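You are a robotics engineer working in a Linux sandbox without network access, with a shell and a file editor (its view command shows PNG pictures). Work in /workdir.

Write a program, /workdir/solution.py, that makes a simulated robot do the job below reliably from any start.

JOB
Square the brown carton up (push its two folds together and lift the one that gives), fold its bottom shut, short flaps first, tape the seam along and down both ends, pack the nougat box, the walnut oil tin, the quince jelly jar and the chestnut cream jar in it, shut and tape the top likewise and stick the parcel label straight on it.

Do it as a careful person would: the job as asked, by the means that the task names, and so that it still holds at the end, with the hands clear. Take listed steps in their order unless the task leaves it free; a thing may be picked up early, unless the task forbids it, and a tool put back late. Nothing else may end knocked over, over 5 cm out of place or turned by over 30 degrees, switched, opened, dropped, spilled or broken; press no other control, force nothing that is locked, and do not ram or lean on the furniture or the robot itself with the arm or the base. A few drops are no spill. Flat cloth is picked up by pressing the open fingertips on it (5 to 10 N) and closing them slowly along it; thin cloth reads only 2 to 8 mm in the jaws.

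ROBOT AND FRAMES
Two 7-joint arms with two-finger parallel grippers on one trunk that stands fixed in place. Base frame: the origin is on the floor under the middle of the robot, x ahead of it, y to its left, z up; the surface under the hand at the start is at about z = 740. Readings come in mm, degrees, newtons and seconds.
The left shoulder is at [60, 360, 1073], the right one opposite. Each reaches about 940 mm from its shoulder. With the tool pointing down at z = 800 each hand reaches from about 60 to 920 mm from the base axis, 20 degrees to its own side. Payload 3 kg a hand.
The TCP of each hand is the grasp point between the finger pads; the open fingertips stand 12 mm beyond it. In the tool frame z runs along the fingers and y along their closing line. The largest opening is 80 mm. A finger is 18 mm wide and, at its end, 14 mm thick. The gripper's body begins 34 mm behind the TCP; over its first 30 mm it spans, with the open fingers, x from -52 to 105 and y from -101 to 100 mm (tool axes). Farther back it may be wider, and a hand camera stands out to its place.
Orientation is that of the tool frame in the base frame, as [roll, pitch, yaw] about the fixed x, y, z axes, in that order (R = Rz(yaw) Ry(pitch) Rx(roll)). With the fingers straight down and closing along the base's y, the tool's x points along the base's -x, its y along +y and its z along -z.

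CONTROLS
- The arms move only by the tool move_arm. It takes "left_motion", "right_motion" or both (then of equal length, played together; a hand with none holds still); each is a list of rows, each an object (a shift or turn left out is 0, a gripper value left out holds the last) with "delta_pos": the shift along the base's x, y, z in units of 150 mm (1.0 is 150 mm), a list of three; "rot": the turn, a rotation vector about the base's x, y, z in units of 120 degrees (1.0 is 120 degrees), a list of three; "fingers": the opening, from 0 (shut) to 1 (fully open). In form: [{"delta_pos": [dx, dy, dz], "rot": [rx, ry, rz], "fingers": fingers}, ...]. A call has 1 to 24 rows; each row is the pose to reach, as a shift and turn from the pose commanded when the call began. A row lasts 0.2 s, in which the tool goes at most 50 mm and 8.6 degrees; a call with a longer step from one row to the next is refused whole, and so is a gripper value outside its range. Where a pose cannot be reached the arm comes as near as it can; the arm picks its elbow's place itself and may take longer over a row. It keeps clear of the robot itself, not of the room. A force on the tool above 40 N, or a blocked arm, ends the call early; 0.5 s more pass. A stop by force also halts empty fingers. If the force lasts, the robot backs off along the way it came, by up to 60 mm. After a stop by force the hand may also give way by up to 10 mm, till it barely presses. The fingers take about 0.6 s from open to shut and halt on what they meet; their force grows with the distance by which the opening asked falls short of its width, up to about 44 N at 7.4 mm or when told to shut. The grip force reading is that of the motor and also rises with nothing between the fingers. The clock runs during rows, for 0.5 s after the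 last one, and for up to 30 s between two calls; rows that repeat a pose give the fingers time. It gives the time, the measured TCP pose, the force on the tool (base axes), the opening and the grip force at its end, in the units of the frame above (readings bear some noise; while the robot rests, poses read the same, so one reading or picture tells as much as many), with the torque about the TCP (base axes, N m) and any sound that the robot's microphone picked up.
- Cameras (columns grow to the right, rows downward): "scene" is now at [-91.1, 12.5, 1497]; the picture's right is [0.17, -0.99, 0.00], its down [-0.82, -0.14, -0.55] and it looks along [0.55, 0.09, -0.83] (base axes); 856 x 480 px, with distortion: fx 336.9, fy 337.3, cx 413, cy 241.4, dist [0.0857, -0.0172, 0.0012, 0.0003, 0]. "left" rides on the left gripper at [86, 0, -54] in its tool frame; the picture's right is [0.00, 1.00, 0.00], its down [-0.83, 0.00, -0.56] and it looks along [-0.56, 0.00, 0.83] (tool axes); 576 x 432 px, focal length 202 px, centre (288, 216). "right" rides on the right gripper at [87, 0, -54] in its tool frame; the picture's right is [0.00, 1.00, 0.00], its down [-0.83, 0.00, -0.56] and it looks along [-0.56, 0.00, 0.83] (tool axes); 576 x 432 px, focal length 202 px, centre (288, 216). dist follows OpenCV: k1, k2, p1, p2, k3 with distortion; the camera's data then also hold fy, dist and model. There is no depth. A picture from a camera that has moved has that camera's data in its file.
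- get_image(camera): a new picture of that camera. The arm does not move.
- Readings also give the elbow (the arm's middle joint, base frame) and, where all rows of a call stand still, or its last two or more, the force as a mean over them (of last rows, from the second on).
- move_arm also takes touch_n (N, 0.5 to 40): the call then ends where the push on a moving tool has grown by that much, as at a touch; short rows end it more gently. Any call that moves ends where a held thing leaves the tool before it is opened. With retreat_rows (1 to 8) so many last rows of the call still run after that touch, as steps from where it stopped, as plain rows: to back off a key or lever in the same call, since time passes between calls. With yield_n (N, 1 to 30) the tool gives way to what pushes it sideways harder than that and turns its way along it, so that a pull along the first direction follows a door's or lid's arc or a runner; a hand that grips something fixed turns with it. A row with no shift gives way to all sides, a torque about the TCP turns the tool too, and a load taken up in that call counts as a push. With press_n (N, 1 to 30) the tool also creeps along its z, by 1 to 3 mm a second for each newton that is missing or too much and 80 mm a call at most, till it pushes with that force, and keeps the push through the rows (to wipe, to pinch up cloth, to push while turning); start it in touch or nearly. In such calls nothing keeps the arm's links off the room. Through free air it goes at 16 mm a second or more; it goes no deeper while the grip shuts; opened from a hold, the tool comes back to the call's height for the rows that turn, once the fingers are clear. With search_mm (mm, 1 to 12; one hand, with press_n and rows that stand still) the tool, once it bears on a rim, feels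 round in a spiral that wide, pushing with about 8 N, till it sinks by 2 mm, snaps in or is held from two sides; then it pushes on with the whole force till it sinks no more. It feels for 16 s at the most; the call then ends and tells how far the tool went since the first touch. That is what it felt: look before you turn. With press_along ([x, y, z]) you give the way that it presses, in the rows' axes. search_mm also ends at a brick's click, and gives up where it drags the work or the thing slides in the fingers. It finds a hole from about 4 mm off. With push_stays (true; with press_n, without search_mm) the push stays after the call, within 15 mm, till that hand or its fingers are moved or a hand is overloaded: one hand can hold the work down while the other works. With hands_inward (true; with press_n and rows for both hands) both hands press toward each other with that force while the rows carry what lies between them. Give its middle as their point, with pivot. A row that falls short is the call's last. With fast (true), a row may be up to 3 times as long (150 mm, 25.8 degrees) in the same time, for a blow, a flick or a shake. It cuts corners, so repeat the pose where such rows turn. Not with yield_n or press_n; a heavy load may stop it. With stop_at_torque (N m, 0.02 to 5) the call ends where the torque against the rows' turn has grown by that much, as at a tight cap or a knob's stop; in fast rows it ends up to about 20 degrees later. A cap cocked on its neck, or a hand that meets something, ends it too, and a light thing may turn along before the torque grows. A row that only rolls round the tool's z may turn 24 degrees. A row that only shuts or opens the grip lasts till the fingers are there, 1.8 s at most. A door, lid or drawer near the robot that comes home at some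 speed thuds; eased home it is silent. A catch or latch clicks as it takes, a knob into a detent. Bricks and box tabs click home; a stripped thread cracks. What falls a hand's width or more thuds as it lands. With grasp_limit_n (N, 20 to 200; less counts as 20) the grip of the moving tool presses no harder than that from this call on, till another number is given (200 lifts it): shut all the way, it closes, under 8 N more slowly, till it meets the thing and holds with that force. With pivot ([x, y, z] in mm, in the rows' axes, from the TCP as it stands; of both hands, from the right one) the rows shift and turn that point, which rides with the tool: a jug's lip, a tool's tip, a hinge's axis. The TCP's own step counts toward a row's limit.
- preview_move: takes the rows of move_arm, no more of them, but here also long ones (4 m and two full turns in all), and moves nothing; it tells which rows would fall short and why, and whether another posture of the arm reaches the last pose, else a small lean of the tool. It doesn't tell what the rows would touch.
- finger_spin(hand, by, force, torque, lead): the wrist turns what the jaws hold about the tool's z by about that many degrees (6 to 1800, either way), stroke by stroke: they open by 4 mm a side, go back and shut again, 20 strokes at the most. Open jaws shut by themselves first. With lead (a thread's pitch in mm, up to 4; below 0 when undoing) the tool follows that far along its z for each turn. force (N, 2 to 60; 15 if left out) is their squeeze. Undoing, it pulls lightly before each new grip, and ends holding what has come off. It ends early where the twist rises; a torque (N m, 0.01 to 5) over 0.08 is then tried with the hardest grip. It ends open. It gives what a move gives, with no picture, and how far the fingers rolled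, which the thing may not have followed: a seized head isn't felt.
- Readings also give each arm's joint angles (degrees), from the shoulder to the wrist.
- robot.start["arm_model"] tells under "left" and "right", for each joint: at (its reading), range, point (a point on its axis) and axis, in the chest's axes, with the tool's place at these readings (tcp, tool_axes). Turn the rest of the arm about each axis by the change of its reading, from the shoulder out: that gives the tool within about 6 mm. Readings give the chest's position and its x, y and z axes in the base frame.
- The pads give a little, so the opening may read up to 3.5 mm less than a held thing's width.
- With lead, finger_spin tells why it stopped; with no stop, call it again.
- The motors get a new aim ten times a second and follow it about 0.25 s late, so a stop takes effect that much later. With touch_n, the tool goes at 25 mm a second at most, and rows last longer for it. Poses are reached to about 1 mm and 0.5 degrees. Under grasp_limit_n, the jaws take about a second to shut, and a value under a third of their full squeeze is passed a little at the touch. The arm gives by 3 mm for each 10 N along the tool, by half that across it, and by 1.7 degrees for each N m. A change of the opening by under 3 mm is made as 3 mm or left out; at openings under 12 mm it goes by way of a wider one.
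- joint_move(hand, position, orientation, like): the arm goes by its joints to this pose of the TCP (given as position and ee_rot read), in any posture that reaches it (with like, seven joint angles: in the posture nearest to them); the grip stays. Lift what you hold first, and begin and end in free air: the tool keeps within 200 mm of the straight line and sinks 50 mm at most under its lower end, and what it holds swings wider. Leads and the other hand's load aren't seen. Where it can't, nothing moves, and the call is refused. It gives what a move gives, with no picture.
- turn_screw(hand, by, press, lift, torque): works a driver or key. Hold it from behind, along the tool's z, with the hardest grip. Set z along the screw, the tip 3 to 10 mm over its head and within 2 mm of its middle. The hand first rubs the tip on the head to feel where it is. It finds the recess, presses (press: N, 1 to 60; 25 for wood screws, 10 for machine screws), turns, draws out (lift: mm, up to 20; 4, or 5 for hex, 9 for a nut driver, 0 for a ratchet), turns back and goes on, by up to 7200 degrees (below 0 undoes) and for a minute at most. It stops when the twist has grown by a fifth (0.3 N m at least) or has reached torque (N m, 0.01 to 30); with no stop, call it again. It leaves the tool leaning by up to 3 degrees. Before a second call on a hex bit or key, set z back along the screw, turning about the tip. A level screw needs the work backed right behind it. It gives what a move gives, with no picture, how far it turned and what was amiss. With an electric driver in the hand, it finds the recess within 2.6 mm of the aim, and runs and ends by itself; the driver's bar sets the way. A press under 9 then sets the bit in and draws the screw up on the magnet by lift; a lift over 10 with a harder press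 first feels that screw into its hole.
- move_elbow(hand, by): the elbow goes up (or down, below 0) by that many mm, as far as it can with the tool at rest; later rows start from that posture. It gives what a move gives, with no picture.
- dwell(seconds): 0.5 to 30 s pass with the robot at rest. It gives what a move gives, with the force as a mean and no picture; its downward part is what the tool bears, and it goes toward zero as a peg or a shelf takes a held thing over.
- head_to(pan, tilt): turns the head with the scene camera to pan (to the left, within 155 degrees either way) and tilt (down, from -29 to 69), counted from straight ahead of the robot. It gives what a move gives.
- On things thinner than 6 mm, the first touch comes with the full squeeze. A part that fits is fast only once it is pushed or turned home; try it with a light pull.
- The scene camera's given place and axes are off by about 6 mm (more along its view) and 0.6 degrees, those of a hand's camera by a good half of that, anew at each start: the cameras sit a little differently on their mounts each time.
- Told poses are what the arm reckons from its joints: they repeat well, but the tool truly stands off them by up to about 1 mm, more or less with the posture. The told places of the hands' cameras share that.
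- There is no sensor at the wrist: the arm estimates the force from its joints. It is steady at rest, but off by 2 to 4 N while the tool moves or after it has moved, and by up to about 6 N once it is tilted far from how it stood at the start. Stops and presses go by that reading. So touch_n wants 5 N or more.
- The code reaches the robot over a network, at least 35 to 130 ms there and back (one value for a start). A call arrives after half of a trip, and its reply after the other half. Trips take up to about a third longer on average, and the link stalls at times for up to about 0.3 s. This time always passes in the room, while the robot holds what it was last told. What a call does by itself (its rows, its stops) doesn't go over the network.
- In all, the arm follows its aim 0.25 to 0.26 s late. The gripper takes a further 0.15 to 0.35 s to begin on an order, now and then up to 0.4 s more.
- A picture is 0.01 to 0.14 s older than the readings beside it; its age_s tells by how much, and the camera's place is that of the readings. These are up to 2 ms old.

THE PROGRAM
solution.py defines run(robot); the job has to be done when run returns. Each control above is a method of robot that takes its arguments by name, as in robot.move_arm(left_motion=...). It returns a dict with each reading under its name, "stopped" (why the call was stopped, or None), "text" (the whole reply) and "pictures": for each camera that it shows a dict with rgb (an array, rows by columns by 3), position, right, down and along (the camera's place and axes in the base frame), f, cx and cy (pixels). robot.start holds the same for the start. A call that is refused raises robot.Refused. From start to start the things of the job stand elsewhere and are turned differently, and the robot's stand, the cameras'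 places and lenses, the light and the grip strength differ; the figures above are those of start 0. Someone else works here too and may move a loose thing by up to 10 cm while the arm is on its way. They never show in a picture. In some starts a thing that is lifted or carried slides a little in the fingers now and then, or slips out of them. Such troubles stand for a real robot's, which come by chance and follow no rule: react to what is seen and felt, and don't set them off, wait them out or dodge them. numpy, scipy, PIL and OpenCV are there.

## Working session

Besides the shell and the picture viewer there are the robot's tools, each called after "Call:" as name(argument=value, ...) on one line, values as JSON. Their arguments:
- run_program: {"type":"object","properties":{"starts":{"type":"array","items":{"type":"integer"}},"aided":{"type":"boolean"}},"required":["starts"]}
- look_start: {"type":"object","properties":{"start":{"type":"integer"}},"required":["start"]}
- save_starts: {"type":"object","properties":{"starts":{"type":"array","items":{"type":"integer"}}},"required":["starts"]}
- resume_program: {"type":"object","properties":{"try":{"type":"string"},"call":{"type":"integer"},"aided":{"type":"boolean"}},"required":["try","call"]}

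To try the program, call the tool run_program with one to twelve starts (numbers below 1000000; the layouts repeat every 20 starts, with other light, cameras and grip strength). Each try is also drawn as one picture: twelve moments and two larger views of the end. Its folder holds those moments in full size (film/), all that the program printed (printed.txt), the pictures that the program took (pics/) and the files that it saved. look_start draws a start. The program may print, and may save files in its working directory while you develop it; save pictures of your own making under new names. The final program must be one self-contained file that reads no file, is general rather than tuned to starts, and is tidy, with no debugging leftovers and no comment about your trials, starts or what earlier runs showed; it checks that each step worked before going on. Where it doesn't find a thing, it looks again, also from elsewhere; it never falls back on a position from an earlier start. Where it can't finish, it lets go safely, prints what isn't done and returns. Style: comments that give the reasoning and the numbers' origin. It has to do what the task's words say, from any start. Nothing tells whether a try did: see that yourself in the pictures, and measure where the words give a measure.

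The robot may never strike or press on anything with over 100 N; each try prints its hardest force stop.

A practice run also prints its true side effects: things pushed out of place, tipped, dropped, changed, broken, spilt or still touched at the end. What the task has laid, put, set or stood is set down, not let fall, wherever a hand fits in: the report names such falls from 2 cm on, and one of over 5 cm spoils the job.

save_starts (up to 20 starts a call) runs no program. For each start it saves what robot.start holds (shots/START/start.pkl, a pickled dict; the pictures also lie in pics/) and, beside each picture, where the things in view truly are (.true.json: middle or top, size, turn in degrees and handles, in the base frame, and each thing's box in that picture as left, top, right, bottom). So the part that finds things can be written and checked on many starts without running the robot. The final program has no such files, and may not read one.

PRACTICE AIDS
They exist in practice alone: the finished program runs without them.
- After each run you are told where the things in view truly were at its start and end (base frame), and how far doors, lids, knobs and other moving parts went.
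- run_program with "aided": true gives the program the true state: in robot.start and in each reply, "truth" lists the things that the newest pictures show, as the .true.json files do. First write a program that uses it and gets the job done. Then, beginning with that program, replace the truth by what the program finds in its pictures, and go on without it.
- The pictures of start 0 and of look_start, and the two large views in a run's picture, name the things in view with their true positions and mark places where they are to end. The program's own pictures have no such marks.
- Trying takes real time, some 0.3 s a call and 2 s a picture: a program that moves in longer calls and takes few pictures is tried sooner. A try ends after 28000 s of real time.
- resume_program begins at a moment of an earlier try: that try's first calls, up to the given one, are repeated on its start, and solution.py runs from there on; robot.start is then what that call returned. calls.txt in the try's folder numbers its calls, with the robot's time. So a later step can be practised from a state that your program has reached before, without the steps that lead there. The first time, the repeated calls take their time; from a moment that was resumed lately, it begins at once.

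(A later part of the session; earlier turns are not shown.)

```bash
cd /workdir && wc -l src/*.py dev/* 2>/dev/null | tail -30 && cat src/a_motion.py
```

```text
    19 dev/h8.py
    23 dev/k1.py
    18 dev/k2.py
    31 dev/kin.py
    13 dev/lay.py
   186 dev/layouts.pkl
     2 dev/lg
     2 dev/lg2
    91 dev/lib0.py
    21 dev/m.py
     2 dev/mk
    29 dev/mklay.py
   274 dev/old_motion.py
    24 dev/old_stand_up.py
    29 dev/p1.py
    23 dev/p2.py
    39 dev/p3.py
    66 dev/p4.py
    53 dev/p5.py
    61 dev/p6.py
    45 dev/p7.py
    15 dev/p8.py
    15 dev/plot.py
    18 dev/q1.py
    12 dev/rs
    22 dev/s1.py
     3 dev/show
    11 dev/sv.py
    20 dev/vt.py
  4233 total
import re
from collections import namedtuple
from contextlib import suppress
from itertools import islice, product

import cv2
import numpy as np
from scipy.spatial.transform import Rotation

X, Y, Z = np.eye(3)
HANDS = ('left', 'right')
TABLE = 740.0                    # height of the table top
CLEAR = 1130.0                   # a hand travels at this height: over the open carton (995) and the leaflet (1005)


class Trouble(Exception):
    """A step did not go as planned."""


class Cramped(Trouble):
    """A step was not begun, for want of room or reach."""


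# ---------------------------------------------------------------------------------------------------- geometry
# A pose is a pair (position in mm, rotation matrix) in the base frame.

def vec(*values):
    return np.array(values, float)


def unit(v):
    return np.asarray(v, float) / np.linalg.norm(v)


def turn(axis, degrees):
    return Rotation.from_rotvec(unit(axis) * np.radians(degrees)).as_matrix()


def sind(degrees):
    return np.sin(np.radians(degrees))


def cosd(degrees):
    return np.cos(np.radians(degrees))


def frame(z, x):
    """The rotation with this z axis whose x axis is as near to x as can be."""
    z = unit(z)
    x = unit(x - z * (x @ z))
    return np.column_stack([x, np.cross(z, x), z])


def leaning(camera, towards=X, degrees=0):
    """Fingers down with the camera on the given side, then the wrist tipped towards a direction."""
    return turn(np.cross(Z, towards), degrees) @ frame(-Z, camera)


def place(point, R, spot=(0, 0, 12)):
    """The pose that puts a spot of the hand (tool axes; by default the fingertips' end) on a point."""
    return point - R @ vec(*spot), R


def compose(outer, inner):
    return outer[0] + outer[1] @ inner[0], outer[1] @ inner[1]


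def inverse(pose):
    return -pose[1].T @ pose[0], pose[1].T


def shifted(pose, by):
    return pose[0] + by, pose[1]


def at_height(pose, z):
    return vec(*pose[0][:2], z), pose[1]


def between(a, b, share):
    twist = Rotation.from_matrix(b[1] @ a[1].T).as_rotvec()
    return a[0] + share * (b[0] - a[0]), Rotation.from_rotvec(share * twist).as_matrix() @ a[1]


def subdivide(starts, ways, step, swing):
    """Cuts the hands' ways (equally long lists of poses) into rows of at most step mm and swing degrees."""
    rows, last = {hand: [] for hand in ways}, dict(starts)
    for poses in zip(*ways.values()):
        count = 1
        for hand, pose in zip(ways, poses):
            angle = np.degrees(Rotation.from_matrix(pose[1] @ last[hand][1].T).magnitude())
            count = max(count, np.linalg.norm(pose[0] - last[hand][0]) / step, angle / swing)
        count = int(np.ceil(count))
        for hand, pose in zip(ways, poses):
            rows[hand] += [between(last[hand], pose, k / count) for k in range(1, count + 1)]
            last[hand] = pose
    return rows


def heading(degrees):
    return vec(cosd(degrees), sind(degrees), 0)


def bearing(v):
    return np.degrees(np.arctan2(v[1], v[0]))


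def wrap(degrees, period=360):
    return (degrees + period / 2) % period - period / 2


def distance(a, b):
    return np.linalg.norm(a - b)


def level(point, z=TABLE):
    return vec(point[0], point[1], z)


class Block:
    """A box, given by its middle, its axes (columns) and its size along them."""

    def __init__(self, centre, size, axes=np.eye(3)):
        self.centre, self.axes, self.half = vec(*centre), axes, vec(*size) / 2
        self.foot, self.yaw = None, 0

    def put(self, foot, yaw):
        """This box, given in a thing's own axes, with that thing standing on the table."""
        block = Block(turn(Z, yaw) @ self.centre + level(foot), 2 * self.half, turn(Z, yaw) @ self.axes)
        block.foot, block.yaw = level(foot), yaw
        return block

    def distance(self, points):
        over = np.abs((points - self.centre) @ self.axes) - self.half
        return np.linalg.norm(np.maximum(over, 0), axis=-1) + np.minimum(over.max(-1), 0)

    def points(self, spacing=np.inf):
        """A grid of points that fills the box; by default its corners."""
        steps = [np.linspace(-h, h, int(2 * h / spacing) + 2) for h in self.half]
        return np.stack(np.meshgrid(*steps, indexing='ij'), -1).reshape(-1, 3) @ self.axes.T + self.centre


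def hand_points(opening, spacing=12):
    """The hand's shape in tool axes: fingers, body, the block at its back, the camera and its stalk."""
    parts = [((0, side * (opening / 2 + 7), -11), (18, 14, 46)) for side in (-1, 1)]
    parts += [((0, 0, -70), (40, 202, 72)), ((-36, 0, -63), (32, 60, 36)), ((88, 0, -63), (34, 44, 26)),
              ((45, 0, -75), (50, 20, 20))]
    return np.vstack([Block(centre, size).points(spacing) for centre, size in parts])


def tip(R, opening=0, towards=-Z):
    """The spot at the fingers' end (18 by 14 mm each) that sticks out most in a direction."""
    d = R.T @ towards
    return vec(9, 14 + opening / 2, 0) * np.sign(d) * (np.abs(d) > 0.05) + Z * 12


# ------------------------------------------------------------------------------------------------------ motion

class Arm:
    """Kinematics of one arm, for many postures at once."""

    # Balls along the links, as (joint whose point starts the link, joint that ends it, radius); 7 is the TCP.
    LINKS = ((0, 2, 70), (3, 4, 62), (4, 6, 55), (6, 7, 45))

    def __init__(self, start, hand, things):
        model, chest = start['arm_model'][hand], vec(*start['chest position'])
        self.at, self.limits = np.radians(model['at']), np.radians(model['range'])
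        self.points, self.tcp = np.array(model['point']) + chest, np.array(model['tcp']) + chest
        self.axes = np.array([unit(axis) for axis in model['axis']])
        self.tool, self.things = np.array(model['tool_axes']).T, things
        self.crosses = [np.cross(np.eye(3), axis) for axis in self.axes]
        self.refused = []                                   # postures from which the robot would not go on

    def forward(self, q):
        """Joint points followed by the TCP, joint axes and tool rotation for each posture."""
        R, t = np.tile(np.eye(3), (len(q), 1, 1)), np.zeros((len(q), 3))
        points, axes = [], []
        for point, axis, K, angle in zip(self.points, self.axes, self.crosses, (q - self.at).T[..., None, None]):
            points.append(R @ point + t)
            axes.append(R @ axis)
            R = R @ (np.eye(3) + np.sin(angle) * K + (1 - np.cos(angle)) * (K @ K))
            t = points[-1] - R @ point
        return np.stack(points + [R @ self.tcp + t], 1), np.stack(axes, 1), R @ self.tool

    @staticmethod
    def jacobian(points, axes):
        """Each joint's effect on the tool, with 300 mm counted as one radian."""
        return np.concatenate([np.cross(axes, points[:, 7:] - points[:, :7]) / 300, axes], 2)

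    def solve(self, q, pose, rounds):
        """Least joint motion to a pose, which is how the arm itself follows rows. Gives the miss in mm too."""
        for _ in range(rounds + 1):
            points, axes, tool = self.forward(q)
            twist = Rotation.from_matrix(pose[1] @ tool.transpose(0, 2, 1)).as_rotvec()
            error = np.c_[(pose[0] - points[:, 7]) / 300, twist]
            J = self.jacobian(points, axes)
            step = (J @ np.linalg.solve(J.transpose(0, 2, 1) @ J + 1e-4 * np.eye(6), error[..., None]))[..., 0]
            step *= np.minimum(1, 0.4 / (np.abs(step).max(1, keepdims=True) + 1e-9))
            q = np.clip(q + step, *self.limits.T)
        return q, 300 * np.linalg.norm(error, axis=1)

    def balls(self, q):
        """Centres and radii of balls that cover the links and the hand's body."""
        points, _, tool = self.forward(q)
        centres = [points[:, a] + s * (points[:, b] - points[:, a]) * (0.65 if b == 7 else 1)
                   for a, b, _ in self.LINKS for s in (0, 0.25, 0.5, 0.75, 1)]
        centres += [points[:, 7] + tool @ vec(0, y, -65) for y in (-70, -35, 35, 70)]
        return np.stack(centres, 1), np.r_[np.repeat([r for _, _, r in self.LINKS], 5), [34] * 4]

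    def obstacle(self, q):
        """The arm in these postures, as the other arm's obstacle."""
        centres, radii = self.balls(q)
        return [(balls, radii) for balls in centres]

    def ease(self, q, other):
        """How comfortable postures are: in degrees from the nearest joint limit, and in room (3 mm count as one)."""
        margin = np.degrees(np.minimum(q - self.limits[:, 0], self.limits[:, 1] - q))
        lean, roll, elbow = np.degrees(q[:, 1:4].T)         # the elbow stays on top; at 27 degrees it is stretched
        margin[:, 1:4] = np.minimum(margin[:, 1:4] + (0, 0, 3), np.c_[lean + 80, 115 - np.abs(roll), (elbow - 33) / 2])
        margin = np.column_stack([margin] + [np.degrees(np.abs(q - bad).max(1)) - 8 for bad in self.refused])
        agility = np.linalg.svd(self.jacobian(*self.forward(q)[:2]), compute_uv=False)[:, -1]      # 0 where singular
        centres, radii = self.balls(q)
        base = self.points[0]
        column = np.linalg.norm(centres[:, 8:] - np.minimum(base, base + Z * (centres[:, 8:, 2:] - base[2])), axis=2)
        room = [(column - radii[8:] - 75).min(1),                       # the arm's own base
                (centres[:, :9, 2] - radii[:9]).min(1) - 900,           # elbow and forearm stay high
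                (centres[:, 9:16, 2] - radii[9:16]).min(1) - TABLE - 20]
        room += [(thing.distance(centres[:, :14]) - radii[:14]).min(1) for thing in self.things.values()]
        if other is not None:                               # hand against hand is settled by each step's design
            gaps = np.linalg.norm(centres[:, :, None] - other[0], axis=3) - radii[:, None] - other[1]
            room += [gaps[:, :16].min((1, 2)), gaps[:, :, :16].min((1, 2))]
        return np.minimum(margin.min(1), 120 * agility - 4), np.min(room, 0) / 3

    def follow(self, q, rows, others):
        """The least ease (in joints, in room) of each start posture along the rows, and the postures on the way."""
        joints, room, trail = np.full(len(q), np.inf), np.full(len(q), np.inf), []
        for pose, other in zip(rows, others):
            before = q
            q, miss = self.solve(q, pose, 2)
            jump = np.degrees(np.abs(q - before).max(1))    # large near a singular posture
            margin, gap = self.ease(q, other)
            joints, room = np.minimum.reduce([joints, margin, 40 - 20 * miss, 55 - jump]), np.minimum(room, gap)
            trail.append(q)
        return joints, room, np.stack(trail, 1)

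    def postures(self, pose, now):
        """Many different postures that reach a pose."""
        seeds = np.random.default_rng(0).uniform(*self.limits.T, (200, 7))
        seeds[:, :3] *= (0.6, 0.7, 0.7)                     # the arm stays turned to the front, elbow on top
        q, miss = self.solve(np.vstack([now, seeds]), pose, 25)
        q = q[(miss < 0.5) & (np.abs(q[:, 2]) < 1.9)]
        return q[np.unique(np.round(q / 0.2), axis=0, return_index=True)[1]]

    def within(self, pose, reach=740):
        """The pose, drawn in so that the wrist (207 mm behind the TCP) is no farther than that from the shoulder."""
        out = pose[0] - 207 * pose[1][:, 2] - self.points[0]
        excess = np.linalg.norm(out[:2]) - np.sqrt(reach ** 2 - out[2] ** 2)
        return shifted(pose, -unit(level(out, 0)) * max(0, excess))

    def hover(self, pose):
        """The pose at travelling height over a pose."""
        return self.within(at_height(pose, max(CLEAR, pose[0][2])))


class Rig:
    """Both arms, moved by absolute poses."""

    def __init__(self, robot):
        self.robot, self.reply = robot, robot.start
        self.things = {}                                    # name: Block, for all that stands on the table
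        self.arms = {hand: Arm(robot.start, hand, self.things) for hand in HANDS}
        self.aim = {hand: self.pose(hand) for hand in HANDS}          # rows count from the commanded pose
        self.sounds = []

    def pose(self, hand):
        angles = self.reply[hand + '_ee_rot']
        return vec(*self.reply[hand + '_position']), Rotation.from_euler('xyz', angles, degrees=True).as_matrix()

    def force(self, hand):
        return vec(*self.reply[hand + '_ft_force'])

    def width(self, hand):
        return self.reply[hand + '_gripper_width']

    def joints(self, hand):
        return np.radians([self.reply[hand + '_joint angles']])

    def call(self, control, **arguments):
        """Calls a control that moves; gives the reason why it ended early, if it did."""
        self.reply = getattr(self.robot, control)(**arguments)
        lines = self.reply['text'].split('\n')
        self.sounds += [word for line in lines if line.startswith('heard:') for word in re.findall(r'\w+', line)[1:]]
        return self.reply['stopped'] or next((line for line in lines if 'out of reach' in line), None)

    def move(self, step=45, swing=8, fingers=None, **ways):
        """Moves one or both hands through poses (left=, right=: a pose or a list) at step mm per 0.2 s."""
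        rows = subdivide(self.aim, {hand: way if isinstance(way, list) else [way] for hand, way in ways.items()},
                         step, swing)
        opening = {} if fingers is None else {'fingers': fingers / 80}
        for first in range(0, len(next(iter(rows.values()))), 24):
            stop = self.call('move_arm', **{hand + '_motion': [
                {'delta_pos': list((p - self.aim[hand][0]) / 150),
                 'rot': list(Rotation.from_matrix(R @ self.aim[hand][1].T).as_rotvec(degrees=True) / 120), **opening}
                for p, R in poses[first:first + 24]] for hand, poses in rows.items()})
            for hand, poses in rows.items():
                self.aim[hand] = self.pose(hand) if stop else poses[first:first + 24][-1]
                if stop and f'{hand} hand out of reach' in stop:
                    self.arms[hand].refused.append(self.joints(hand))
            if stop:
                raise Trouble(stop)

    def slide(self, hand, by, step=45):
        self.move(step, **{hand: shifted(self.aim[hand], by)})

    def grip(self, hand, opening, newtons=200):
        self.call('move_arm', grasp_limit_n=newtons, **{hand + '_motion': [{'fingers': opening / 80}]})
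        return self.width(hand)

    def feel(self, hand, direction, newtons, farthest, stride=1.5):
        """Creeps on until the push has grown by so much; gives the way gone, or None if nothing was met.

        The force reading is only steady at rest, so the hand stops after each stride.
        """
        self.slide(hand, direction * stride)
        rest = self.force(hand)
        for gone in np.arange(2 * stride, farthest + 0.1, stride):
            self.slide(hand, direction * stride)
            if (rest - self.force(hand)) @ direction >= newtons:
                return gone
        return None

    def room(self, way, shape, but=None, also=()):
        """The least distance between a shape (points in tool axes) on a way and the things on the table."""
        points = np.vstack([shape @ R.T + p for p, R in subdivide({0: way[0]}, {0: way}, 20, 10)[0]])
        blocks = [thing for name, thing in self.things.items() if name != but] + list(also)
        return min((block.distance(points).min() for block in blocks), default=np.inf)

    def rise(self, *hands):
        """Up to the travelling height: straight up at first; higher up the wrist may turn away from its limits."""
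        for hand in hands:
            arm, low = self.arms[hand], self.aim[hand]
            if low[0][2] < CLEAR - 5:
                free, R = arm.within(at_height(low, max(low[0][2], 940)), 790), low[1]
                ends = [R, frame(-Z, R[:, 0] + 1e-3 * X), turn(Z, 25) @ R, turn(Z, -25) @ R]
                ways = [subdivide(self.aim, {hand: [free, arm.hover((low[0], end))]}, 45, 8)[hand] for end in ends]
                self.move(**{hand: max(ways, key=lambda way: min(
                    6, arm.follow(self.joints(hand), way, [None] * len(way))[0][0]))})

    def plan(self, hand, rows, others, loaded=False):
        """Ways to begin these rows, best first, as (ease, rows that lead there or None, postures on the way)."""
        arm, now = self.arms[hand], self.joints(hand)
        q = arm.postures(rows[0], now)
        leads = [None] * len(q)
        up = arm.hover(self.aim[hand])
        middle = between(up, rows[0], 0.5)
        for via in (middle, (middle[0], turn(Z, 180) @ middle[1])):       # the wrist may turn either way round
            lead = subdivide(self.aim, {hand: [up, via, rows[0]]}, 60, 12)[hand]
            joints, room, trail = arm.follow(now, lead, [others[0]] * len(lead))
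            if min(joints[0], room[0]) > 0:
                q, leads = np.vstack([q, trail[:, -1]]), leads + [[via, rows[0]]]
        if not len(q):
            return []
        joints, room, trail = arm.follow(q, rows, others)
        ease = np.minimum(joints, room)
        awkward = np.abs(q[:, 2]) + np.abs(q[:, 4]) / 2      # the elbow or wrist is turned out to the side
        by_rows = np.array([lead is not None for lead in leads])          # gentler on a load than a joint move
        score = (np.minimum(joints, 20) + np.minimum(room, 12) - 4 * awkward - np.abs(q - now).sum(1) / 2
                 + by_rows * (12 if loaded else 1))
        return [(ease[k], leads[k], trail[k]) for k in np.argsort(-score) if ease[k] > 0]

    def rows_for(self, ways):
        """The ways from the travelling height on, cut into rows for planning."""
        ways = {hand: [self.arms[hand].hover(way[0])] + way for hand, way in ways.items()}
        return subdivide({hand: way[0] for hand, way in ways.items()}, ways, 60, 12)

    def standing_by(self, hand, count):
        """The other arm as it stands, as an obstacle for so many rows."""
        partner = HANDS[hand == 'left']
        return self.arms[partner].obstacle(self.joints(partner)) * count

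    def choices(self, rows, loaded=False):
        """Each hand's plans for its rows, best first. Of two, the right arm chooses one that suits the left too."""
        hand = max(rows)
        plans = self.plan(hand, rows[hand], self.standing_by(hand, len(rows[hand])), loaded)
        if len(rows) == 1 or not plans:
            return {hand: plans}
        pairs = []
        for plan in plans[:8]:
            left = self.plan('left', rows['left'], self.arms['right'].obstacle(plan[2]))
            pairs.append((min(plan[0], left[0][0] if left else 0), [plan], left))
            if pairs[-1][0] > 5:
                break
        _, right, left = max(pairs, key=lambda pair: pair[0])
        return {'right': right + plans, 'left': left}

    def ease(self, **ways):
        """How well the hands can follow these ways; 0 if they can't."""
        return min(plans[0][0] if plans else 0 for plans in self.choices(self.rows_for(ways)).values())

    def prepare(self, fingers=None, loaded=False, but=None, **ways):
        """Brings the hands over the start of their ways, in postures from which the whole ways can be followed.

        They must keep clear of all things but the one named.
        """
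        self.rise(*ways)
        rows = self.rows_for(ways)
        choices = self.choices(rows, loaded)
        for hand, plans in choices.items():
            note('  plan', hand, *[(round(e), lead is not None, np.degrees(t[0]).round()) for e, lead, t in plans[:1]])
            if not plans:
                raise Cramped(f'the {hand} arm has no posture for this step')
            if self.room(rows[hand], hand_points(self.width(hand) if fingers is None else fingers), but) < 0:
                raise Cramped(f'something is in the way of the {hand} hand')
        for hand, plans in choices.items():
            self.bring(hand, rows[hand][0], plans, loaded)
            if fingers is not None and abs(self.width(hand) - fingers) > 1:
                self.grip(hand, fingers)

    def bring(self, hand, pose, plans, loaded):
        """Takes a hand to a pose by the first of these plans that the robot accepts."""
        for _, lead, trail in plans[:4] + [plan for plan in plans if plan[1]]:
            if lead:
                return self.move(step=25 if loaded else 45, **{hand: lead})
            if self.swing_to(hand, pose, trail[0]):
                return None
        arm = self.arms[hand]                               # from the posture of rest the joints find their way
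        self.swing_to(hand, PARKED[hand], arm.solve(arm.at[None], PARKED[hand], 25)[0][0])
        if not any(self.swing_to(hand, pose, trail[0]) for _, _, trail in plans[:6]):
            raise Trouble(f'the {hand} arm finds no way to this step')

    def swing_to(self, hand, pose, q):
        """By the joints to a posture; False if the robot knows no way there."""
        angles = Rotation.from_matrix(pose[1]).as_euler('xyz', degrees=True)
        try:
            stop = self.call('joint_move', hand=hand, position=list(pose[0]), orientation=list(angles),
                             like=list(np.degrees(q)))
        except self.robot.Refused:
            note('  refused')
            return False
        self.aim[hand] = self.pose(hand) if stop else pose
        if stop:
            raise Trouble(stop)
        return True

    def park(self, *hands):
        """Out of the way of the other arm and of the head's view."""
        self.rise(*hands)
        for hand in hands:
            if np.linalg.norm(self.aim[hand][0] - PARKED[hand][0]) > 5:
                self.prepare(**{hand: [PARKED[hand]]})


PARKED = {'left': (vec(390, 560, CLEAR), leaning(-X)), 'right': (vec(390, -620, CLEAR), leaning(-X))}
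```

```bash
cd /workdir && cat src/b_sight.py src/c_things.py | head -c 29500
```

```text
# ------------------------------------------------------------------------------------------------------- sight
# A thing is found by its outline: its shape is a list of convex parts (arrays of corners), its colour a box in
# (log red/green, log blue/green, log green), counted from the table's colour so that light and cast drop out.
# The last number says how far from the box a colour still counts in part.

ANY = (-9, 9)
COLOURS = {
    'table': [((-0.08, 0.06), (-0.08, 0.1), (-0.45, 0.3), 0.2)],
    'card': [((0.25, 0.45), (-0.65, -0.3), ANY, 0.36), ((0.4, 0.62), (-1.4, -0.6), ANY, 0.36)],     # bare or taped
    'tape': [((0.42, 0.75), (-1.6, -0.8), ANY, 0.4)],
    'red': [((0.9, 2.5), (-0.6, 0.2), ANY, 0.7)],
    'red lid': [((0.9, 2.5), (-0.6, 0.2), (-1.1, 9), 0.7), ((0.3, 0.9), (-0.12, 0.2), (-0.3, 9), 0.2)],  # or glare
    'yellow': [((0.12, 0.32), (-1.1, -0.55), (-0.1, 9), 0.4)],
    'green': [((-0.9, -0.18), (-1.3, -0.35), ANY, 0.35)],
    'paper': [((0.0, 0.2), (-0.25, 0.0), (0.4, 9), 0.35)],
    'dark': [((-0.15, 0.12), (-0.15, 0.25), (-9, -0.65), 0.4)],
}


def turned_away(pixels):
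    """A part with four corners is a single face: it shows only from the side on which they run anticlockwise."""
    return len(pixels) == 4 and cv2.contourArea(np.float32(pixels), oriented=True) > 0


class View:
    """A picture, freed of distortion, with its camera."""

    def __init__(self, name, picture, told, error):
        self.name, self.told, self.error = name, told, error
        self.focal, self.centre = vec(picture['f'], picture.get('fy', picture['f'])), vec(picture['cx'], picture['cy'])
        rgb = np.asarray(picture['rgb'], np.float32)
        if 'dist' in picture:
            lens = np.array([[self.focal[0], 0, self.centre[0]], [0, self.focal[1], self.centre[1]], [0, 0, 1]])
            rgb = cv2.undistort(rgb, lens, vec(*picture['dist']))
        self.clear = (rgb.max(2) > 0).astype(np.float32)
        logs = np.log(cv2.GaussianBlur(rgb, (0, 0), 0.7) + 4)
        self.tones = np.dstack([logs[..., 0] - logs[..., 1], logs[..., 2] - logs[..., 1], logs[..., 1]])
        self.rgb, self.masks = rgb, {}

    def camera(self, error=None):
        """The camera's place and axes, corrected by a shift (mm) and a turn (degrees) in its own axes."""
        error, (position, axes) = self.error if error is None else error, self.told
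        return position + axes @ error[:3], axes @ Rotation.from_rotvec(error[3:], degrees=True).as_matrix()

    def project(self, points, error=None):
        position, axes = self.camera(error)
        seen = (points - position) @ axes
        return seen[..., :2] / np.maximum(seen[..., 2:], 10) * self.focal + self.centre - 0.5

    def hide(self, parts):
        """Marks what lies behind these parts of the robot as unknown."""
        position, axes = self.camera()
        for part in parts:
            if ((part - position) @ axes[:, 2]).min() > 20:
                cv2.fillConvexPoly(self.clear, cv2.convexHull(np.int32(self.project(part))), 0)

    def sample(self, image, pixels):
        return cv2.remap(image, pixels.astype(np.float32), None, cv2.INTER_LINEAR)

    def table_tone(self):
        """The table is the coolest colour in the stretch that it covers wherever it stands."""
        pixels = self.project(Plan(vec(700, -100, TABLE), (200, 550), 10).points)
        tones = self.sample(self.tones, pixels)[self.sample(self.clear, pixels) > 0.99]
        tones = tones[tones[:, 2] > np.median(tones[:, 2]) - 0.4]
        warmth = tones[:, 0] - tones[:, 1]
        return np.median(tones[warmth < np.percentile(warmth, 40)], 0)

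    def mask(self, colour):
        """How well each pixel fits a colour, from 0 to 1."""
        if colour not in self.masks:
            fits = []
            for *box, soft in COLOURS[colour]:
                low, high = np.float32(box).T
                off = np.linalg.norm(self.tones - np.clip(self.tones, low, high), axis=2)
                fits.append(np.clip(1 - off / soft, 0, 1))
            self.masks[colour] = np.max(fits, 0)
        return self.masks[colour]

    def edges(self, colour, pixels, parts, reach):
        """Where the picture has a colour's edge near the outline of projected parts.

        Gives the outline's points as mixes of the parts' corners, their outward normals, and how many pixels
        out the edge lies (nan where there is none).
        """
        firsts = np.cumsum([0] + [len(part) for part in parts])
        filled, mixes, normals = np.zeros(self.clear.shape, np.uint8), [], []
        for first, last in zip(firsts, firsts[1:]):
            if turned_away(pixels[first:last]):
                continue
            hull = first + cv2.convexHull(np.float32(pixels[first:last]), returnPoints=False)[:, 0]
            cv2.fillConvexPoly(filled, np.int32(np.round(pixels[hull] * 8)), 1, shift=3)
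            for a, b in zip(hull, np.roll(hull, -1)):
                side = pixels[b] - pixels[a]
                count = min(int(np.linalg.norm(side) / 3 + 0.7), 60)
                for share in (np.arange(count) + 0.5) / max(count, 1):
                    mixes.append(np.zeros(len(pixels)))
                    mixes[-1][[a, b]] = 1 - share, share
                    normals.append(unit([side[1], -side[0]]))
        mixes, normals = np.reshape(mixes, (-1, len(pixels))), np.reshape(normals, (-1, 2))
        steps = np.arange(-reach - 2, reach + 2.1, 0.5)
        lines = (mixes @ pixels)[:, None] + normals[:, None] * steps[:, None]
        if not len(lines):
            return mixes, normals, np.zeros(0)
        outer = self.sample(filled, lines)[:, (steps >= 1.5) & (steps <= 3)].max(1) == 0
        use = outer & (self.sample(self.clear, lines).min(1) > 0.99)
        profiles = self.sample(self.mask(colour), lines)[use]
        drop = profiles[:, :-8] - profiles[:, 8:]           # over 2 pixels to either side
        slope = np.maximum(profiles[:, 3:-5] - profiles[:, 5:-3], 0)
        best = np.argmax((drop + slope) * (1 - 0.4 * np.abs(steps[4:-4]) / reach), 1)
        weights = slope ** 2 * (np.abs(np.arange(drop.shape[1]) - best[:, None]) <= 4)
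        offsets = weights @ steps[4:-4] / (weights.sum(1) + 1e-9)
        return mixes[use], normals[use], np.where(drop[np.arange(len(best)), best] > 0.35, offsets, np.nan)

    def agreement(self, colour, parts):
        """How many more pixels of this colour than of others the parts cover."""
        filled = np.zeros(self.clear.shape, np.uint8)
        for part in parts:
            cv2.fillConvexPoly(filled, cv2.convexHull(np.int32(np.round(self.project(part) * 8))), 1, shift=3)
        return ((2 * self.mask(colour) - 1) * self.clear)[filled > 0].sum()


class Plan:
    """A level grid round a point, on which pictures are laid out as seen from above."""

    def __init__(self, centre, reach, cell):
        xs, ys = (np.arange(-(r // cell), r // cell + 1) * cell for r in reach)
        self.points = centre + np.stack(np.meshgrid(xs, ys, [0], indexing='ij'), -1)[:, :, 0]
        self.centre, self.cell = centre, cell

    def of(self, view, colour):
        """Where a camera sees that colour, and where it can tell at all."""
        pixels = view.project(self.points)
        clear = view.sample(view.clear, pixels)
        return view.sample(view.mask(colour), pixels) * clear, clear

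    def shadow(self, view, parts):
        """The cells that parts cover as a camera sees them."""
        eye, cells = view.camera()[0], np.zeros(self.points.shape[:2], np.uint8)
        for part in parts:
            flat = eye + (part - eye) * ((self.centre[2] - eye[2]) / np.minimum(part[:, 2:] - eye[2], -20))
            corners = (flat - self.points[0, 0])[:, 1::-1] / self.cell
            if not turned_away(corners):
                cv2.fillConvexPoly(cells, cv2.convexHull(np.int32(np.round(corners * 8))), 1, shift=3)
        return cells


def put(parts, foot, yaw):
    """Parts given in a thing's own axes, with that thing standing at a place."""
    return [part @ turn(Z, yaw).T + level(foot) for part in parts]


def box(xs, ys, zs):
    return np.stack(np.meshgrid(xs, ys, zs, indexing='ij'), -1).reshape(-1, 3).astype(float)


def drum(x, y, radius, zs):
    return np.array([vec(x, y, z) + radius * heading(a) for z in zs for a in range(0, 360, 15)])


def search(views, shape, around, reach, yaws, allowed=None):
    """The place and yaw near a point at which a shape ({colour: parts}) fits best, and how well (up to 1).

    The shape's outline is slid over the plan view: inside it the colour counts for, just outside against.
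    """
    corners = np.vstack([part for parts in shape.values() for part in parts])
    size = np.linalg.norm(corners[:, :2], axis=1).max()
    cell, height = np.clip(size / 30, 2, 5), corners[:, 2].mean()
    span = cell * ((size + np.ptp(corners[:, 2]) + 25) // cell)
    reach = cell * (np.broadcast_to(reach, 2) // cell)
    small, large, spots = (Plan(level(around, TABLE + height), r, cell) for r in
                           ((span + 0.1,) * 2, reach + span + 0.1, reach + 0.1))
    plans = {(view, colour): large.of(view, colour) for view in views for colour in shape}
    veto = 0 if allowed is None else 9 * ~allowed(spots.points)
    best = (-np.inf, None, None)
    for yaw in yaws:
        score = seen = 0
        for (view, colour), (plan, clear) in plans.items():
            inside = small.shadow(view, put(shape[colour], around, yaw))
            rim = cv2.dilate(inside, np.ones((9, 9), np.uint8)) - inside
            weights = np.float32(inside / max(inside.sum(), 1) - rim / max(rim.sum(), 1))
            score += cv2.matchTemplate(plan, weights, cv2.TM_CCORR)
            seen += cv2.matchTemplate(clear, np.abs(weights), cv2.TM_CCORR)
        score = score / np.maximum(seen / 2, len(shape)) - veto
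        if score.max() > best[0]:
            best = score.max(), level(spots.points[np.unravel_index(score.argmax(), score.shape)]), yaw
    return best[1], best[2], best[0]


def adjust(views, shape_of, start, doubt, errors_of=None, reaches=(8, 5, 3, 3)):
    """Draws a shape's outline onto the edges in the pictures by adjusting the numbers that it depends on.

    doubt says how far each number may be off. Gives the numbers and the share of the outline that was found.
    """
    def pixels_of(numbers):
        shape = shape_of(numbers)
        return shape, {(view, colour): view.project(np.vstack(parts), errors_of and errors_of(numbers, view))
                       for view in views for colour, parts in shape.items()}

    start, doubt = vec(*start), vec(*doubt)
    numbers, found = start.copy(), 0
    for reach in reaches:
        shape, pixels = pixels_of(numbers)
        nudged = [pixels_of(numbers + nudge)[1] for nudge in np.diag(doubt * 0.01)]
        slopes, offsets = [], []
        for key, corners in pixels.items():
            mixes, normals, offset = key[0].edges(key[1], corners, shape[key[1]], reach)
            slopes.append(np.array([((mixes @ (n[key] - corners)) * normals).sum(1) * 100 for n in nudged]).T)
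            offsets.append(offset)
        slopes, offsets = np.vstack(slopes), np.concatenate(offsets)
        seen, change = ~np.isnan(offsets), np.zeros(len(start))
        slopes, offsets, drift = slopes[seen], offsets[seen], (numbers - start) / doubt
        for scale in reach * vec(1, 0.5, 0.3, 0.2, 0.2):    # stray edges count less and less
            weighted = slopes.T / (1 + ((offsets - slopes @ change) / scale) ** 2) ** 2
            change = np.linalg.solve(weighted @ slopes + np.eye(len(start)), weighted @ offsets - drift)
        numbers += change * doubt
        found = np.sum(np.abs(offsets - slopes @ change) < 1.2) / max(len(seen), 12)
    return numbers, found


# ------------------------------------------------------------------------------------------------------ things
# Sizes are in mm, as measured on the things themselves. Heights count from the table.

CARD, FLAP = 3.5, 75.5           # the card's thickness and a flap's length
HALF_LONG, HALF_SHORT = 110, 75  # half the carton's inside
SIDES = ('front', 'right', 'back', 'left')                  # the walls as the robot sees them; front and back are long


class Carton:
    """The carton as last seen: u runs along its seam to the right, v across it away from the robot.

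    It lies on a long wall, its upper flaps towards the robot, or stands on its lower flaps, open or shut. skew is
    the angle between its walls (2 when flat); flaps are the upper flaps' angles, from 0 (upright) inward.
    """

    def __init__(self, foot, yaw, lying, shut_below=False, skew=90, flaps=(0, 0, 0, 0)):
        self.foot, self.yaw, self.lying, self.shut_below = level(foot), yaw, lying, shut_below
        self.skew, self.flaps = skew, vec(*flaps)
        self.u, self.v = heading(yaw), heading(yaw + 90)
        self.axes = np.column_stack([self.u, Z, -self.v] if lying else [self.u, self.v, Z])
        self.middle = self.foot + Z * (CARD + HALF_SHORT * sind(skew) if lying else 52.3 if shut_below else 126)
        self.top = self.middle + Z * (51 + CARD)            # the middle of the seam, once shut

    def but(self, **changes):
        names = ('foot', 'yaw', 'lying', 'shut_below', 'skew', 'flaps')
        return Carton(**{**{name: getattr(self, name) for name in names}, **changes})

    def wall(self, side):
        """The middle of a wall's inner face, the way along it, its outward normal, half its length and height."""
        k, across = SIDES.index(side), self.axes @ heading(self.skew)
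        sign = 1 if k < 2 else -1
        if k % 2:
            return (self.middle + sign * HALF_LONG * self.u, across, sign * np.cross(across, self.axes[:, 2]),
                    HALF_SHORT, 47)                         # a short flap shuts under the long ones
        return self.middle - sign * HALF_SHORT * across, self.u, -sign * self.axes[:, 1], HALF_LONG, 51

    def flap(self, side):
        return self.flaps[SIDES.index(side)]

    def on_flap(self, side, angle, length=FLAP, depth=CARD):
        """A point on the middle line of an upper flap, so far from its hinge and outside its inner face."""
        middle, _, out, _, height = self.wall(side)
        return middle + self.axes[:, 2] * (height + length * cosd(angle) + depth * sind(angle)) + out * (
            depth * cosd(angle) - length * sind(angle))

    def block(self):
        """The box that it fills."""
        points = np.vstack(self.shape()['card'])
        return Block((points.max(0) + points.min(0)) / 2, np.ptp(points, axis=0)).put(self.foot, self.yaw)

    def parts(self):
        parts, up = [], self.axes[:, 2]
        for side, upper in zip(SIDES, self.flaps):
            middle, along, out, half, height = self.wall(side)
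            parts.append(middle + box((-half, half), (0, CARD), (-height, height)) @ np.array([along, out, up]))
            for end, angle in ((up, upper), (-up, 90 * self.shut_below)):
                axes = np.array([along, out * cosd(angle) + end * sind(angle), end * cosd(angle) - out * sind(angle)])
                parts.append(middle + end * height + box((CARD - half, half - CARD), (0, CARD), (0, FLAP)) @ axes)
        return parts

    def shape(self):
        """Its looks in its own axes."""
        return {'card': [part - Z * TABLE for part in self.but(foot=(0, 0), yaw=0).parts()]}


# A kind of thing: the box that it fills, the yaws that it may have, and its looks.
Kind = namedtuple('Kind', 'body yaws shape')
LEAFLET, FEEDER, GUN = 'leaflet', 'label feeder', 'tape gun'
GOODS = NOUGAT, TIN, QUINCE, CHESTNUT = 'nougat box', 'walnut oil tin', 'quince jelly jar', 'chestnut cream jar'
LABEL_END, LABEL_HEIGHT = -71, 75                           # the label's free end on the feeder
HUB = drum(37, 10, 36, (53, 54))                            # the tape gun's red hub
KINDS = {
    LEAFLET: Kind(Block((0, 33, 103), (422, 120, 305), turn(X, -31)), range(-120, -59, 3),
                  {'paper': [np.vstack([box((-211, 211), [-96], [3]), box((211, -211), [59], [265])])]}),
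    FEEDER: Kind(Block((0, 0, 37.5), (120, 143, 75)), range(-135, -44, 5),
                 {'paper': [box((-30, 30), (LABEL_END, LABEL_END + 90), (LABEL_HEIGHT - 0.3, LABEL_HEIGHT))],
                  'dark': [box((-60, 60), (-47, 71), (0, 74))]}),
    GUN: Kind(Block((0, 0, 29), (307, 125, 58)), range(-180, 180, 6),
              {'red': [box((-151, -22), (-28, -7), (12, 41)), HUB]}),
    NOUGAT: Kind(Block((0, 0, 17), (85, 45, 34)), range(0, 180, 6),
                 {'paper': [box((-42.5, 42.5), (-22.5, 22.5), (32, 34))]}),
    TIN: Kind(Block((0, 0, 33.5), (52, 36, 67)), range(0, 360, 12),      # its top and three sides: one has a label
              {'green': list(box((-25, 25), (-17, 17), (0, 56))[[[1, 5, 7, 3], [0, 1, 3, 2], [4, 6, 7, 5], [2, 3, 7, 6]]])}),
    QUINCE: Kind(Block((0, 0, 31), (48, 48, 62)), [0], {'red lid': [drum(0, 0, 22.7, (49, 62))]}),
    CHESTNUT: Kind(Block((0, 0, 31), (48, 48, 62)), [0], {'yellow': [drum(0, 0, 22, (50, 62))]}),
}
CAMERAS = ('scene',) + HANDS


def outline(shape, numbers):
    """A shape's first colour, which has the sharpest edges, for a thing at [x, y, yaw]."""
    colour = next(iter(shape))
    return {colour: put(shape[colour], numbers, numbers[2])}


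def slipped(grip, numbers):
    """A grip on the gun (the hand's pose in the gun's axes) after a slide along it and up, and a swing."""
    return grip[0] + vec(numbers[0], 0, numbers[1]), turn(Y, numbers[2]) @ grip[1]


def camera_of(picture):
    return vec(*picture['position']), np.column_stack([picture[axis] for axis in ('right', 'down', 'along')])


class Eyes:
    """Finds things and keeps the rig's list of them up to date."""

    def __init__(self, rig):
        self.rig, self.things, self.table, self.views = rig, rig.things, None, []
        self.errors, self.table_tones, self.mounts = {name: np.zeros(6) for name in CAMERAS}, {}, {}
        for hand in HANDS:                                  # so that a hand sees in the same frame as it moves
            (p, R), (position, axes) = rig.pose(hand), camera_of(rig.reply['pictures'][hand])
            self.mounts[hand] = R.T @ (position - p), R.T @ axes

    def view(self, name):
        rig = self.rig
        rig.call('dwell', seconds=0.5)                      # a picture is up to 0.14 s old: the arm must have settled
        picture = rig.robot.get_image(camera=name)['pictures'][name]
        told = camera_of(picture)
        if name in HANDS:
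            p, R = rig.aim[name] = rig.pose(name)
            told = p + R @ self.mounts[name][0], R @ self.mounts[name][1]
        view = View(name, picture, told, self.errors[name])
        for hand in HANDS:
            if hand == name:                                # the fingers begin at row 268, the body at row 365
                gap = max(0, int(0.85 * rig.width(hand)) - 8)
                view.clear[365:] = view.clear[268:, :288 - gap] = view.clear[268:, 288 + gap:] = 0
                continue
            centres, radii = rig.arms[hand].balls(rig.joints(hand))
            view.hide([centre + box(*[(-r, r)] * 3) * 0.9 for centre, r in zip(centres[0], radii)])
            view.hide([rig.arms[hand].points[0] + box((-90, 90), (-80, 80), (-330, 0))])
        if name not in self.table_tones:
            self.table_tones[name] = view.table_tone()
        view.tones -= np.float32(self.table_tones[name])
        return view

    def glance(self, hand, point, camera):
        """A view with the fingers down over a point and the camera on the given side; none if there is no way."""
        pose = self.rig.arms[hand].within((point, leaning(camera)), 770)
        if self.rig.room([at_height(pose, CLEAR), pose], hand_points(80)) < 15 or not self.rig.ease(**{hand: [pose]}):
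            return []
        self.rig.prepare(fingers=80, **{hand: [pose]})
        self.rig.move(**{hand: pose})
        return [self.view(hand)]

    def overview(self, point, spread=300):
        """Views from the head and from a hand on either side of a point."""
        self.rig.rise(*HANDS)
        for hand, side in (('right', -1), ('left', 1)):
            spot = vec(max(point[0] - 70, 400), point[1] + side * spread, CLEAR)
            self.rig.prepare(**{hand: [self.rig.arms[hand].within((spot, leaning(-X)))]})
        self.views = [self.view(name) for name in CAMERAS]
        return self.views

    def spot(self, name, views, near=None, reach=130, sure=0.3, also=()):
        """Looks for a thing in these views, near a place or all over the table; True if it is there."""
        kind = KINDS[name]
        others = [thing for other, thing in self.things.items() if other != name] + list(also)

        def allowed(points):
            feet = points * (1, 1, 0) + Z * (TABLE + 5)
            return (self.table.distance(feet) < 0) & np.all([thing.distance(feet) > 10 for thing in others], 0)

        if near is None:                                    # this is rough, as the outline changes across the table
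            near = search(views, kind.shape, self.table.foot, self.table.half[:2], kind.yaws, allowed)[0]
        foot, yaw, score = search(views, kind.shape, near, reach, kind.yaws, allowed)
        numbers, found = adjust(views, lambda n: outline(kind.shape, n), [*foot[:2], yaw], [10, 10, 6])
        note('  spot' if sure < 0.4 else '  check', name, numbers, round(score, 2), round(found, 2), *versus(self, name, numbers))
        if score < sure or found < sure - 0.1:
            return False
        self.things[name] = kind.body.put(numbers, numbers[2])
        return True

    def find(self, name, views):
        """Finds a thing in these views, else in others from all along the table."""
        if name in self.things and self.spot(name, views, self.things[name].foot) or self.spot(name, views):
            return self.things[name]
        for y in (150, -450, -150):
            if self.spot(name, self.overview(vec(self.table.foot[0] - 150, y), 200)):
                return self.things[name]
        raise Trouble(f'the {name} is nowhere to be seen')

    def fit_carton(self, views, guesses, reach, yaws):
        """The carton that explains the views best, starting from these guesses, and how much of it was found."""
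        fits = [(search(views, guess.shape(), guess.foot, reach, guess.yaw + yaws), guess) for guess in guesses]
        (foot, yaw, score), carton = max(fits, key=lambda fit: fit[0][2])
        carton, expected = carton.but(foot=foot, yaw=yaw), carton.flaps

        def carton_at(n):
            return carton.but(foot=n, yaw=n[2], skew=n[3], flaps=n[4:])

        def merit(k, angle):                                # a flap that hides in the outline stays as expected
            parts = carton.but(flaps=np.where(np.arange(4) == k, angle, carton.flaps)).parts()
            return sum(view.agreement('card', parts) for view in views) - 0.7 * abs(angle - expected[k])

        for flap_doubt in (2, 6):
            numbers, found = adjust(views, lambda n: {'card': carton_at(n).parts()},
                                    [*carton.foot[:2], carton.yaw, carton.skew, *carton.flaps],
                                    [10, 10, 4, 4] + [flap_doubt] * 4)
            carton = carton_at(numbers)
            for k in range(4 * (not carton.lying and flap_doubt == 2)):
                carton.flaps[k] = max([carton.flaps[k], *range(-90, 91, 6)], key=lambda angle: merit(k, angle))
        note('  carton', numbers, round(score, 2), round(found, 2), *versus(self, 'carton', carton))
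        return carton, min(score, found)

    def carton(self, *guesses):
        """The carton as it stands now; the guesses say how it may stand."""
        for spread, reach, swing in ((300, 130, 20), (220, 300, 44), (380, 300, 44)):
            views = self.overview(guesses[0].foot, spread)
            carton, quality = self.fit_carton(views, guesses, reach, np.arange(-swing, swing + 1, 4))
            if quality > 0.5:
                for name, thing in list(self.things.items()):     # someone may have moved them
                    self.spot(name, views, thing.foot, sure=0.42, also=[carton.block()])
                return carton
        raise Trouble('the carton does not look as it should')

    def gun_in_hand(self, grip):
        """How far the gun has slid (along it, up) and swung in the right hand's grip, from its hub's outline."""
        view, hand = self.view('right'), self.rig.aim['right']

        def hub(numbers):
            p, R = compose(hand, inverse(slipped(grip, numbers)))
            return {'red': [HUB @ R.T + p]}

        numbers, found = adjust([view], hub, [0, 0, 0], [4, 1, 6], reaches=(40, 24, 12, 6, 4))
        note('  hub', numbers, round(found, 2))
        if found < 0.3:
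            raise Trouble('the tape gun does not sit in the hand as it should')
        return numbers

    @staticmethod
    def taped(views, start, end, across):
        """True if tape shows along a line on the carton: it is much less blue than the card beside it."""
        points = np.linspace(start, end, 15)[:, None] + np.outer((-50, -9, 9, 50), across)
        seen = np.zeros(len(points), bool)
        for view in views:
            pixels = view.project(points)
            blue = view.sample(view.tones[..., 1], pixels)
            less = blue[:, [0, 3]].mean(1) - blue[:, 1:3].mean(1)
            seen |= (less > 0.25) & (view.sample(view.clear, pixels).min(1) > 0.99)
            note('    tape', view.name, np.round(np.percentile(less, [0, 20, 50, 100]) * 100), view.sample(view.clear, pixels).min(1).mean().round(1))
        return seen.mean() > 0.75

    def survey(self):
        """Finds everything and learns from that how the cameras sit on their mounts; gives the flat carton."""
        self.rig.park(*HANDS)
        self.rig.call('head_to', pan=-12, tilt=52)          # at the middle of the arms' common reach
        views = [self.view(name) for name in CAMERAS]
        middle = search(views, {'table': [box((-360, 360), (-700, 700), (-1, 0))]}, vec(700, -200), 300, [0])[0]
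        self.table = Block((0, 0, 0), (720, 1400, 2000)).put(middle, 0)
        guess = Carton(middle - X * 180, -90, lying=True, skew=2)
        flat, quality = self.fit_carton(views, [guess], 300, np.arange(-44, 45, 4))
        flat = flat if quality > 0.5 else self.carton(guess)
        for name in KINDS:
            self.find(name, views)
        # Views with the wrist turned three ways, far and near, tell a shift of a camera from a turn.
        marks = [FEEDER, NOUGAT, GUN]
        feeder, nougat, gun = (self.things[name].foot for name in marks)
        for hand, far, near in (('right', flat.foot, [gun]), ('left', (flat.foot + feeder) / 2, [feeder, nougat])):
            self.rig.park(HANDS[hand == 'left'])
            for camera in (-X, Y, -Y):
                views += self.glance(hand, level(far, 1000), camera)
            for point in near:
                views += self.glance(hand, level(point, 900), -X)
        shapes = [flat.but(skew=2, flaps=[0] * 4).shape()] + [KINDS[name].shape for name in marks]

        def scene(n):
            parts = {}
            for shape, numbers in zip(shapes, n[18:].reshape(-1, 3)):
                for colour, more in outline(shape, numbers).items():
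                    parts[colour] = parts.get(colour, []) + more
            return parts

        places = [(*thing.foot[:2], thing.yaw) for thing in [flat] + [self.things[name] for name in marks]]
        doubts = np.repeat([7, 0.6, 3.5, 0.35, 3.5, 0.35], 3)             # the mounts' stated errors
        numbers, found = adjust(views, scene, np.r_[np.zeros(18), np.ravel(places)], np.r_[doubts, [15, 15, 4] * 4],
                                lambda n, view: n[6 * CAMERAS.index(view.name):][:6], (14, 10, 6, 4, 3, 3))
        note('calibrated', numbers[:18], round(found, 2))
        for name, error in zip(CAMERAS, numbers[:18].reshape(3, 6)):
            self.errors[name][:] = error
        for name in KINDS:                                  # anew, as an arm may have hidden a good at first
            self.spot(name, views, None if name in GOODS else self.things[name].foot, 60)
        return Carton(numbers[18:], numbers[20], lying=True, skew=2)
```

```bash
cd /workdir && cat src/b_sight.py src/c_things.py | tail -c +29501
```

```text
(no output)
```

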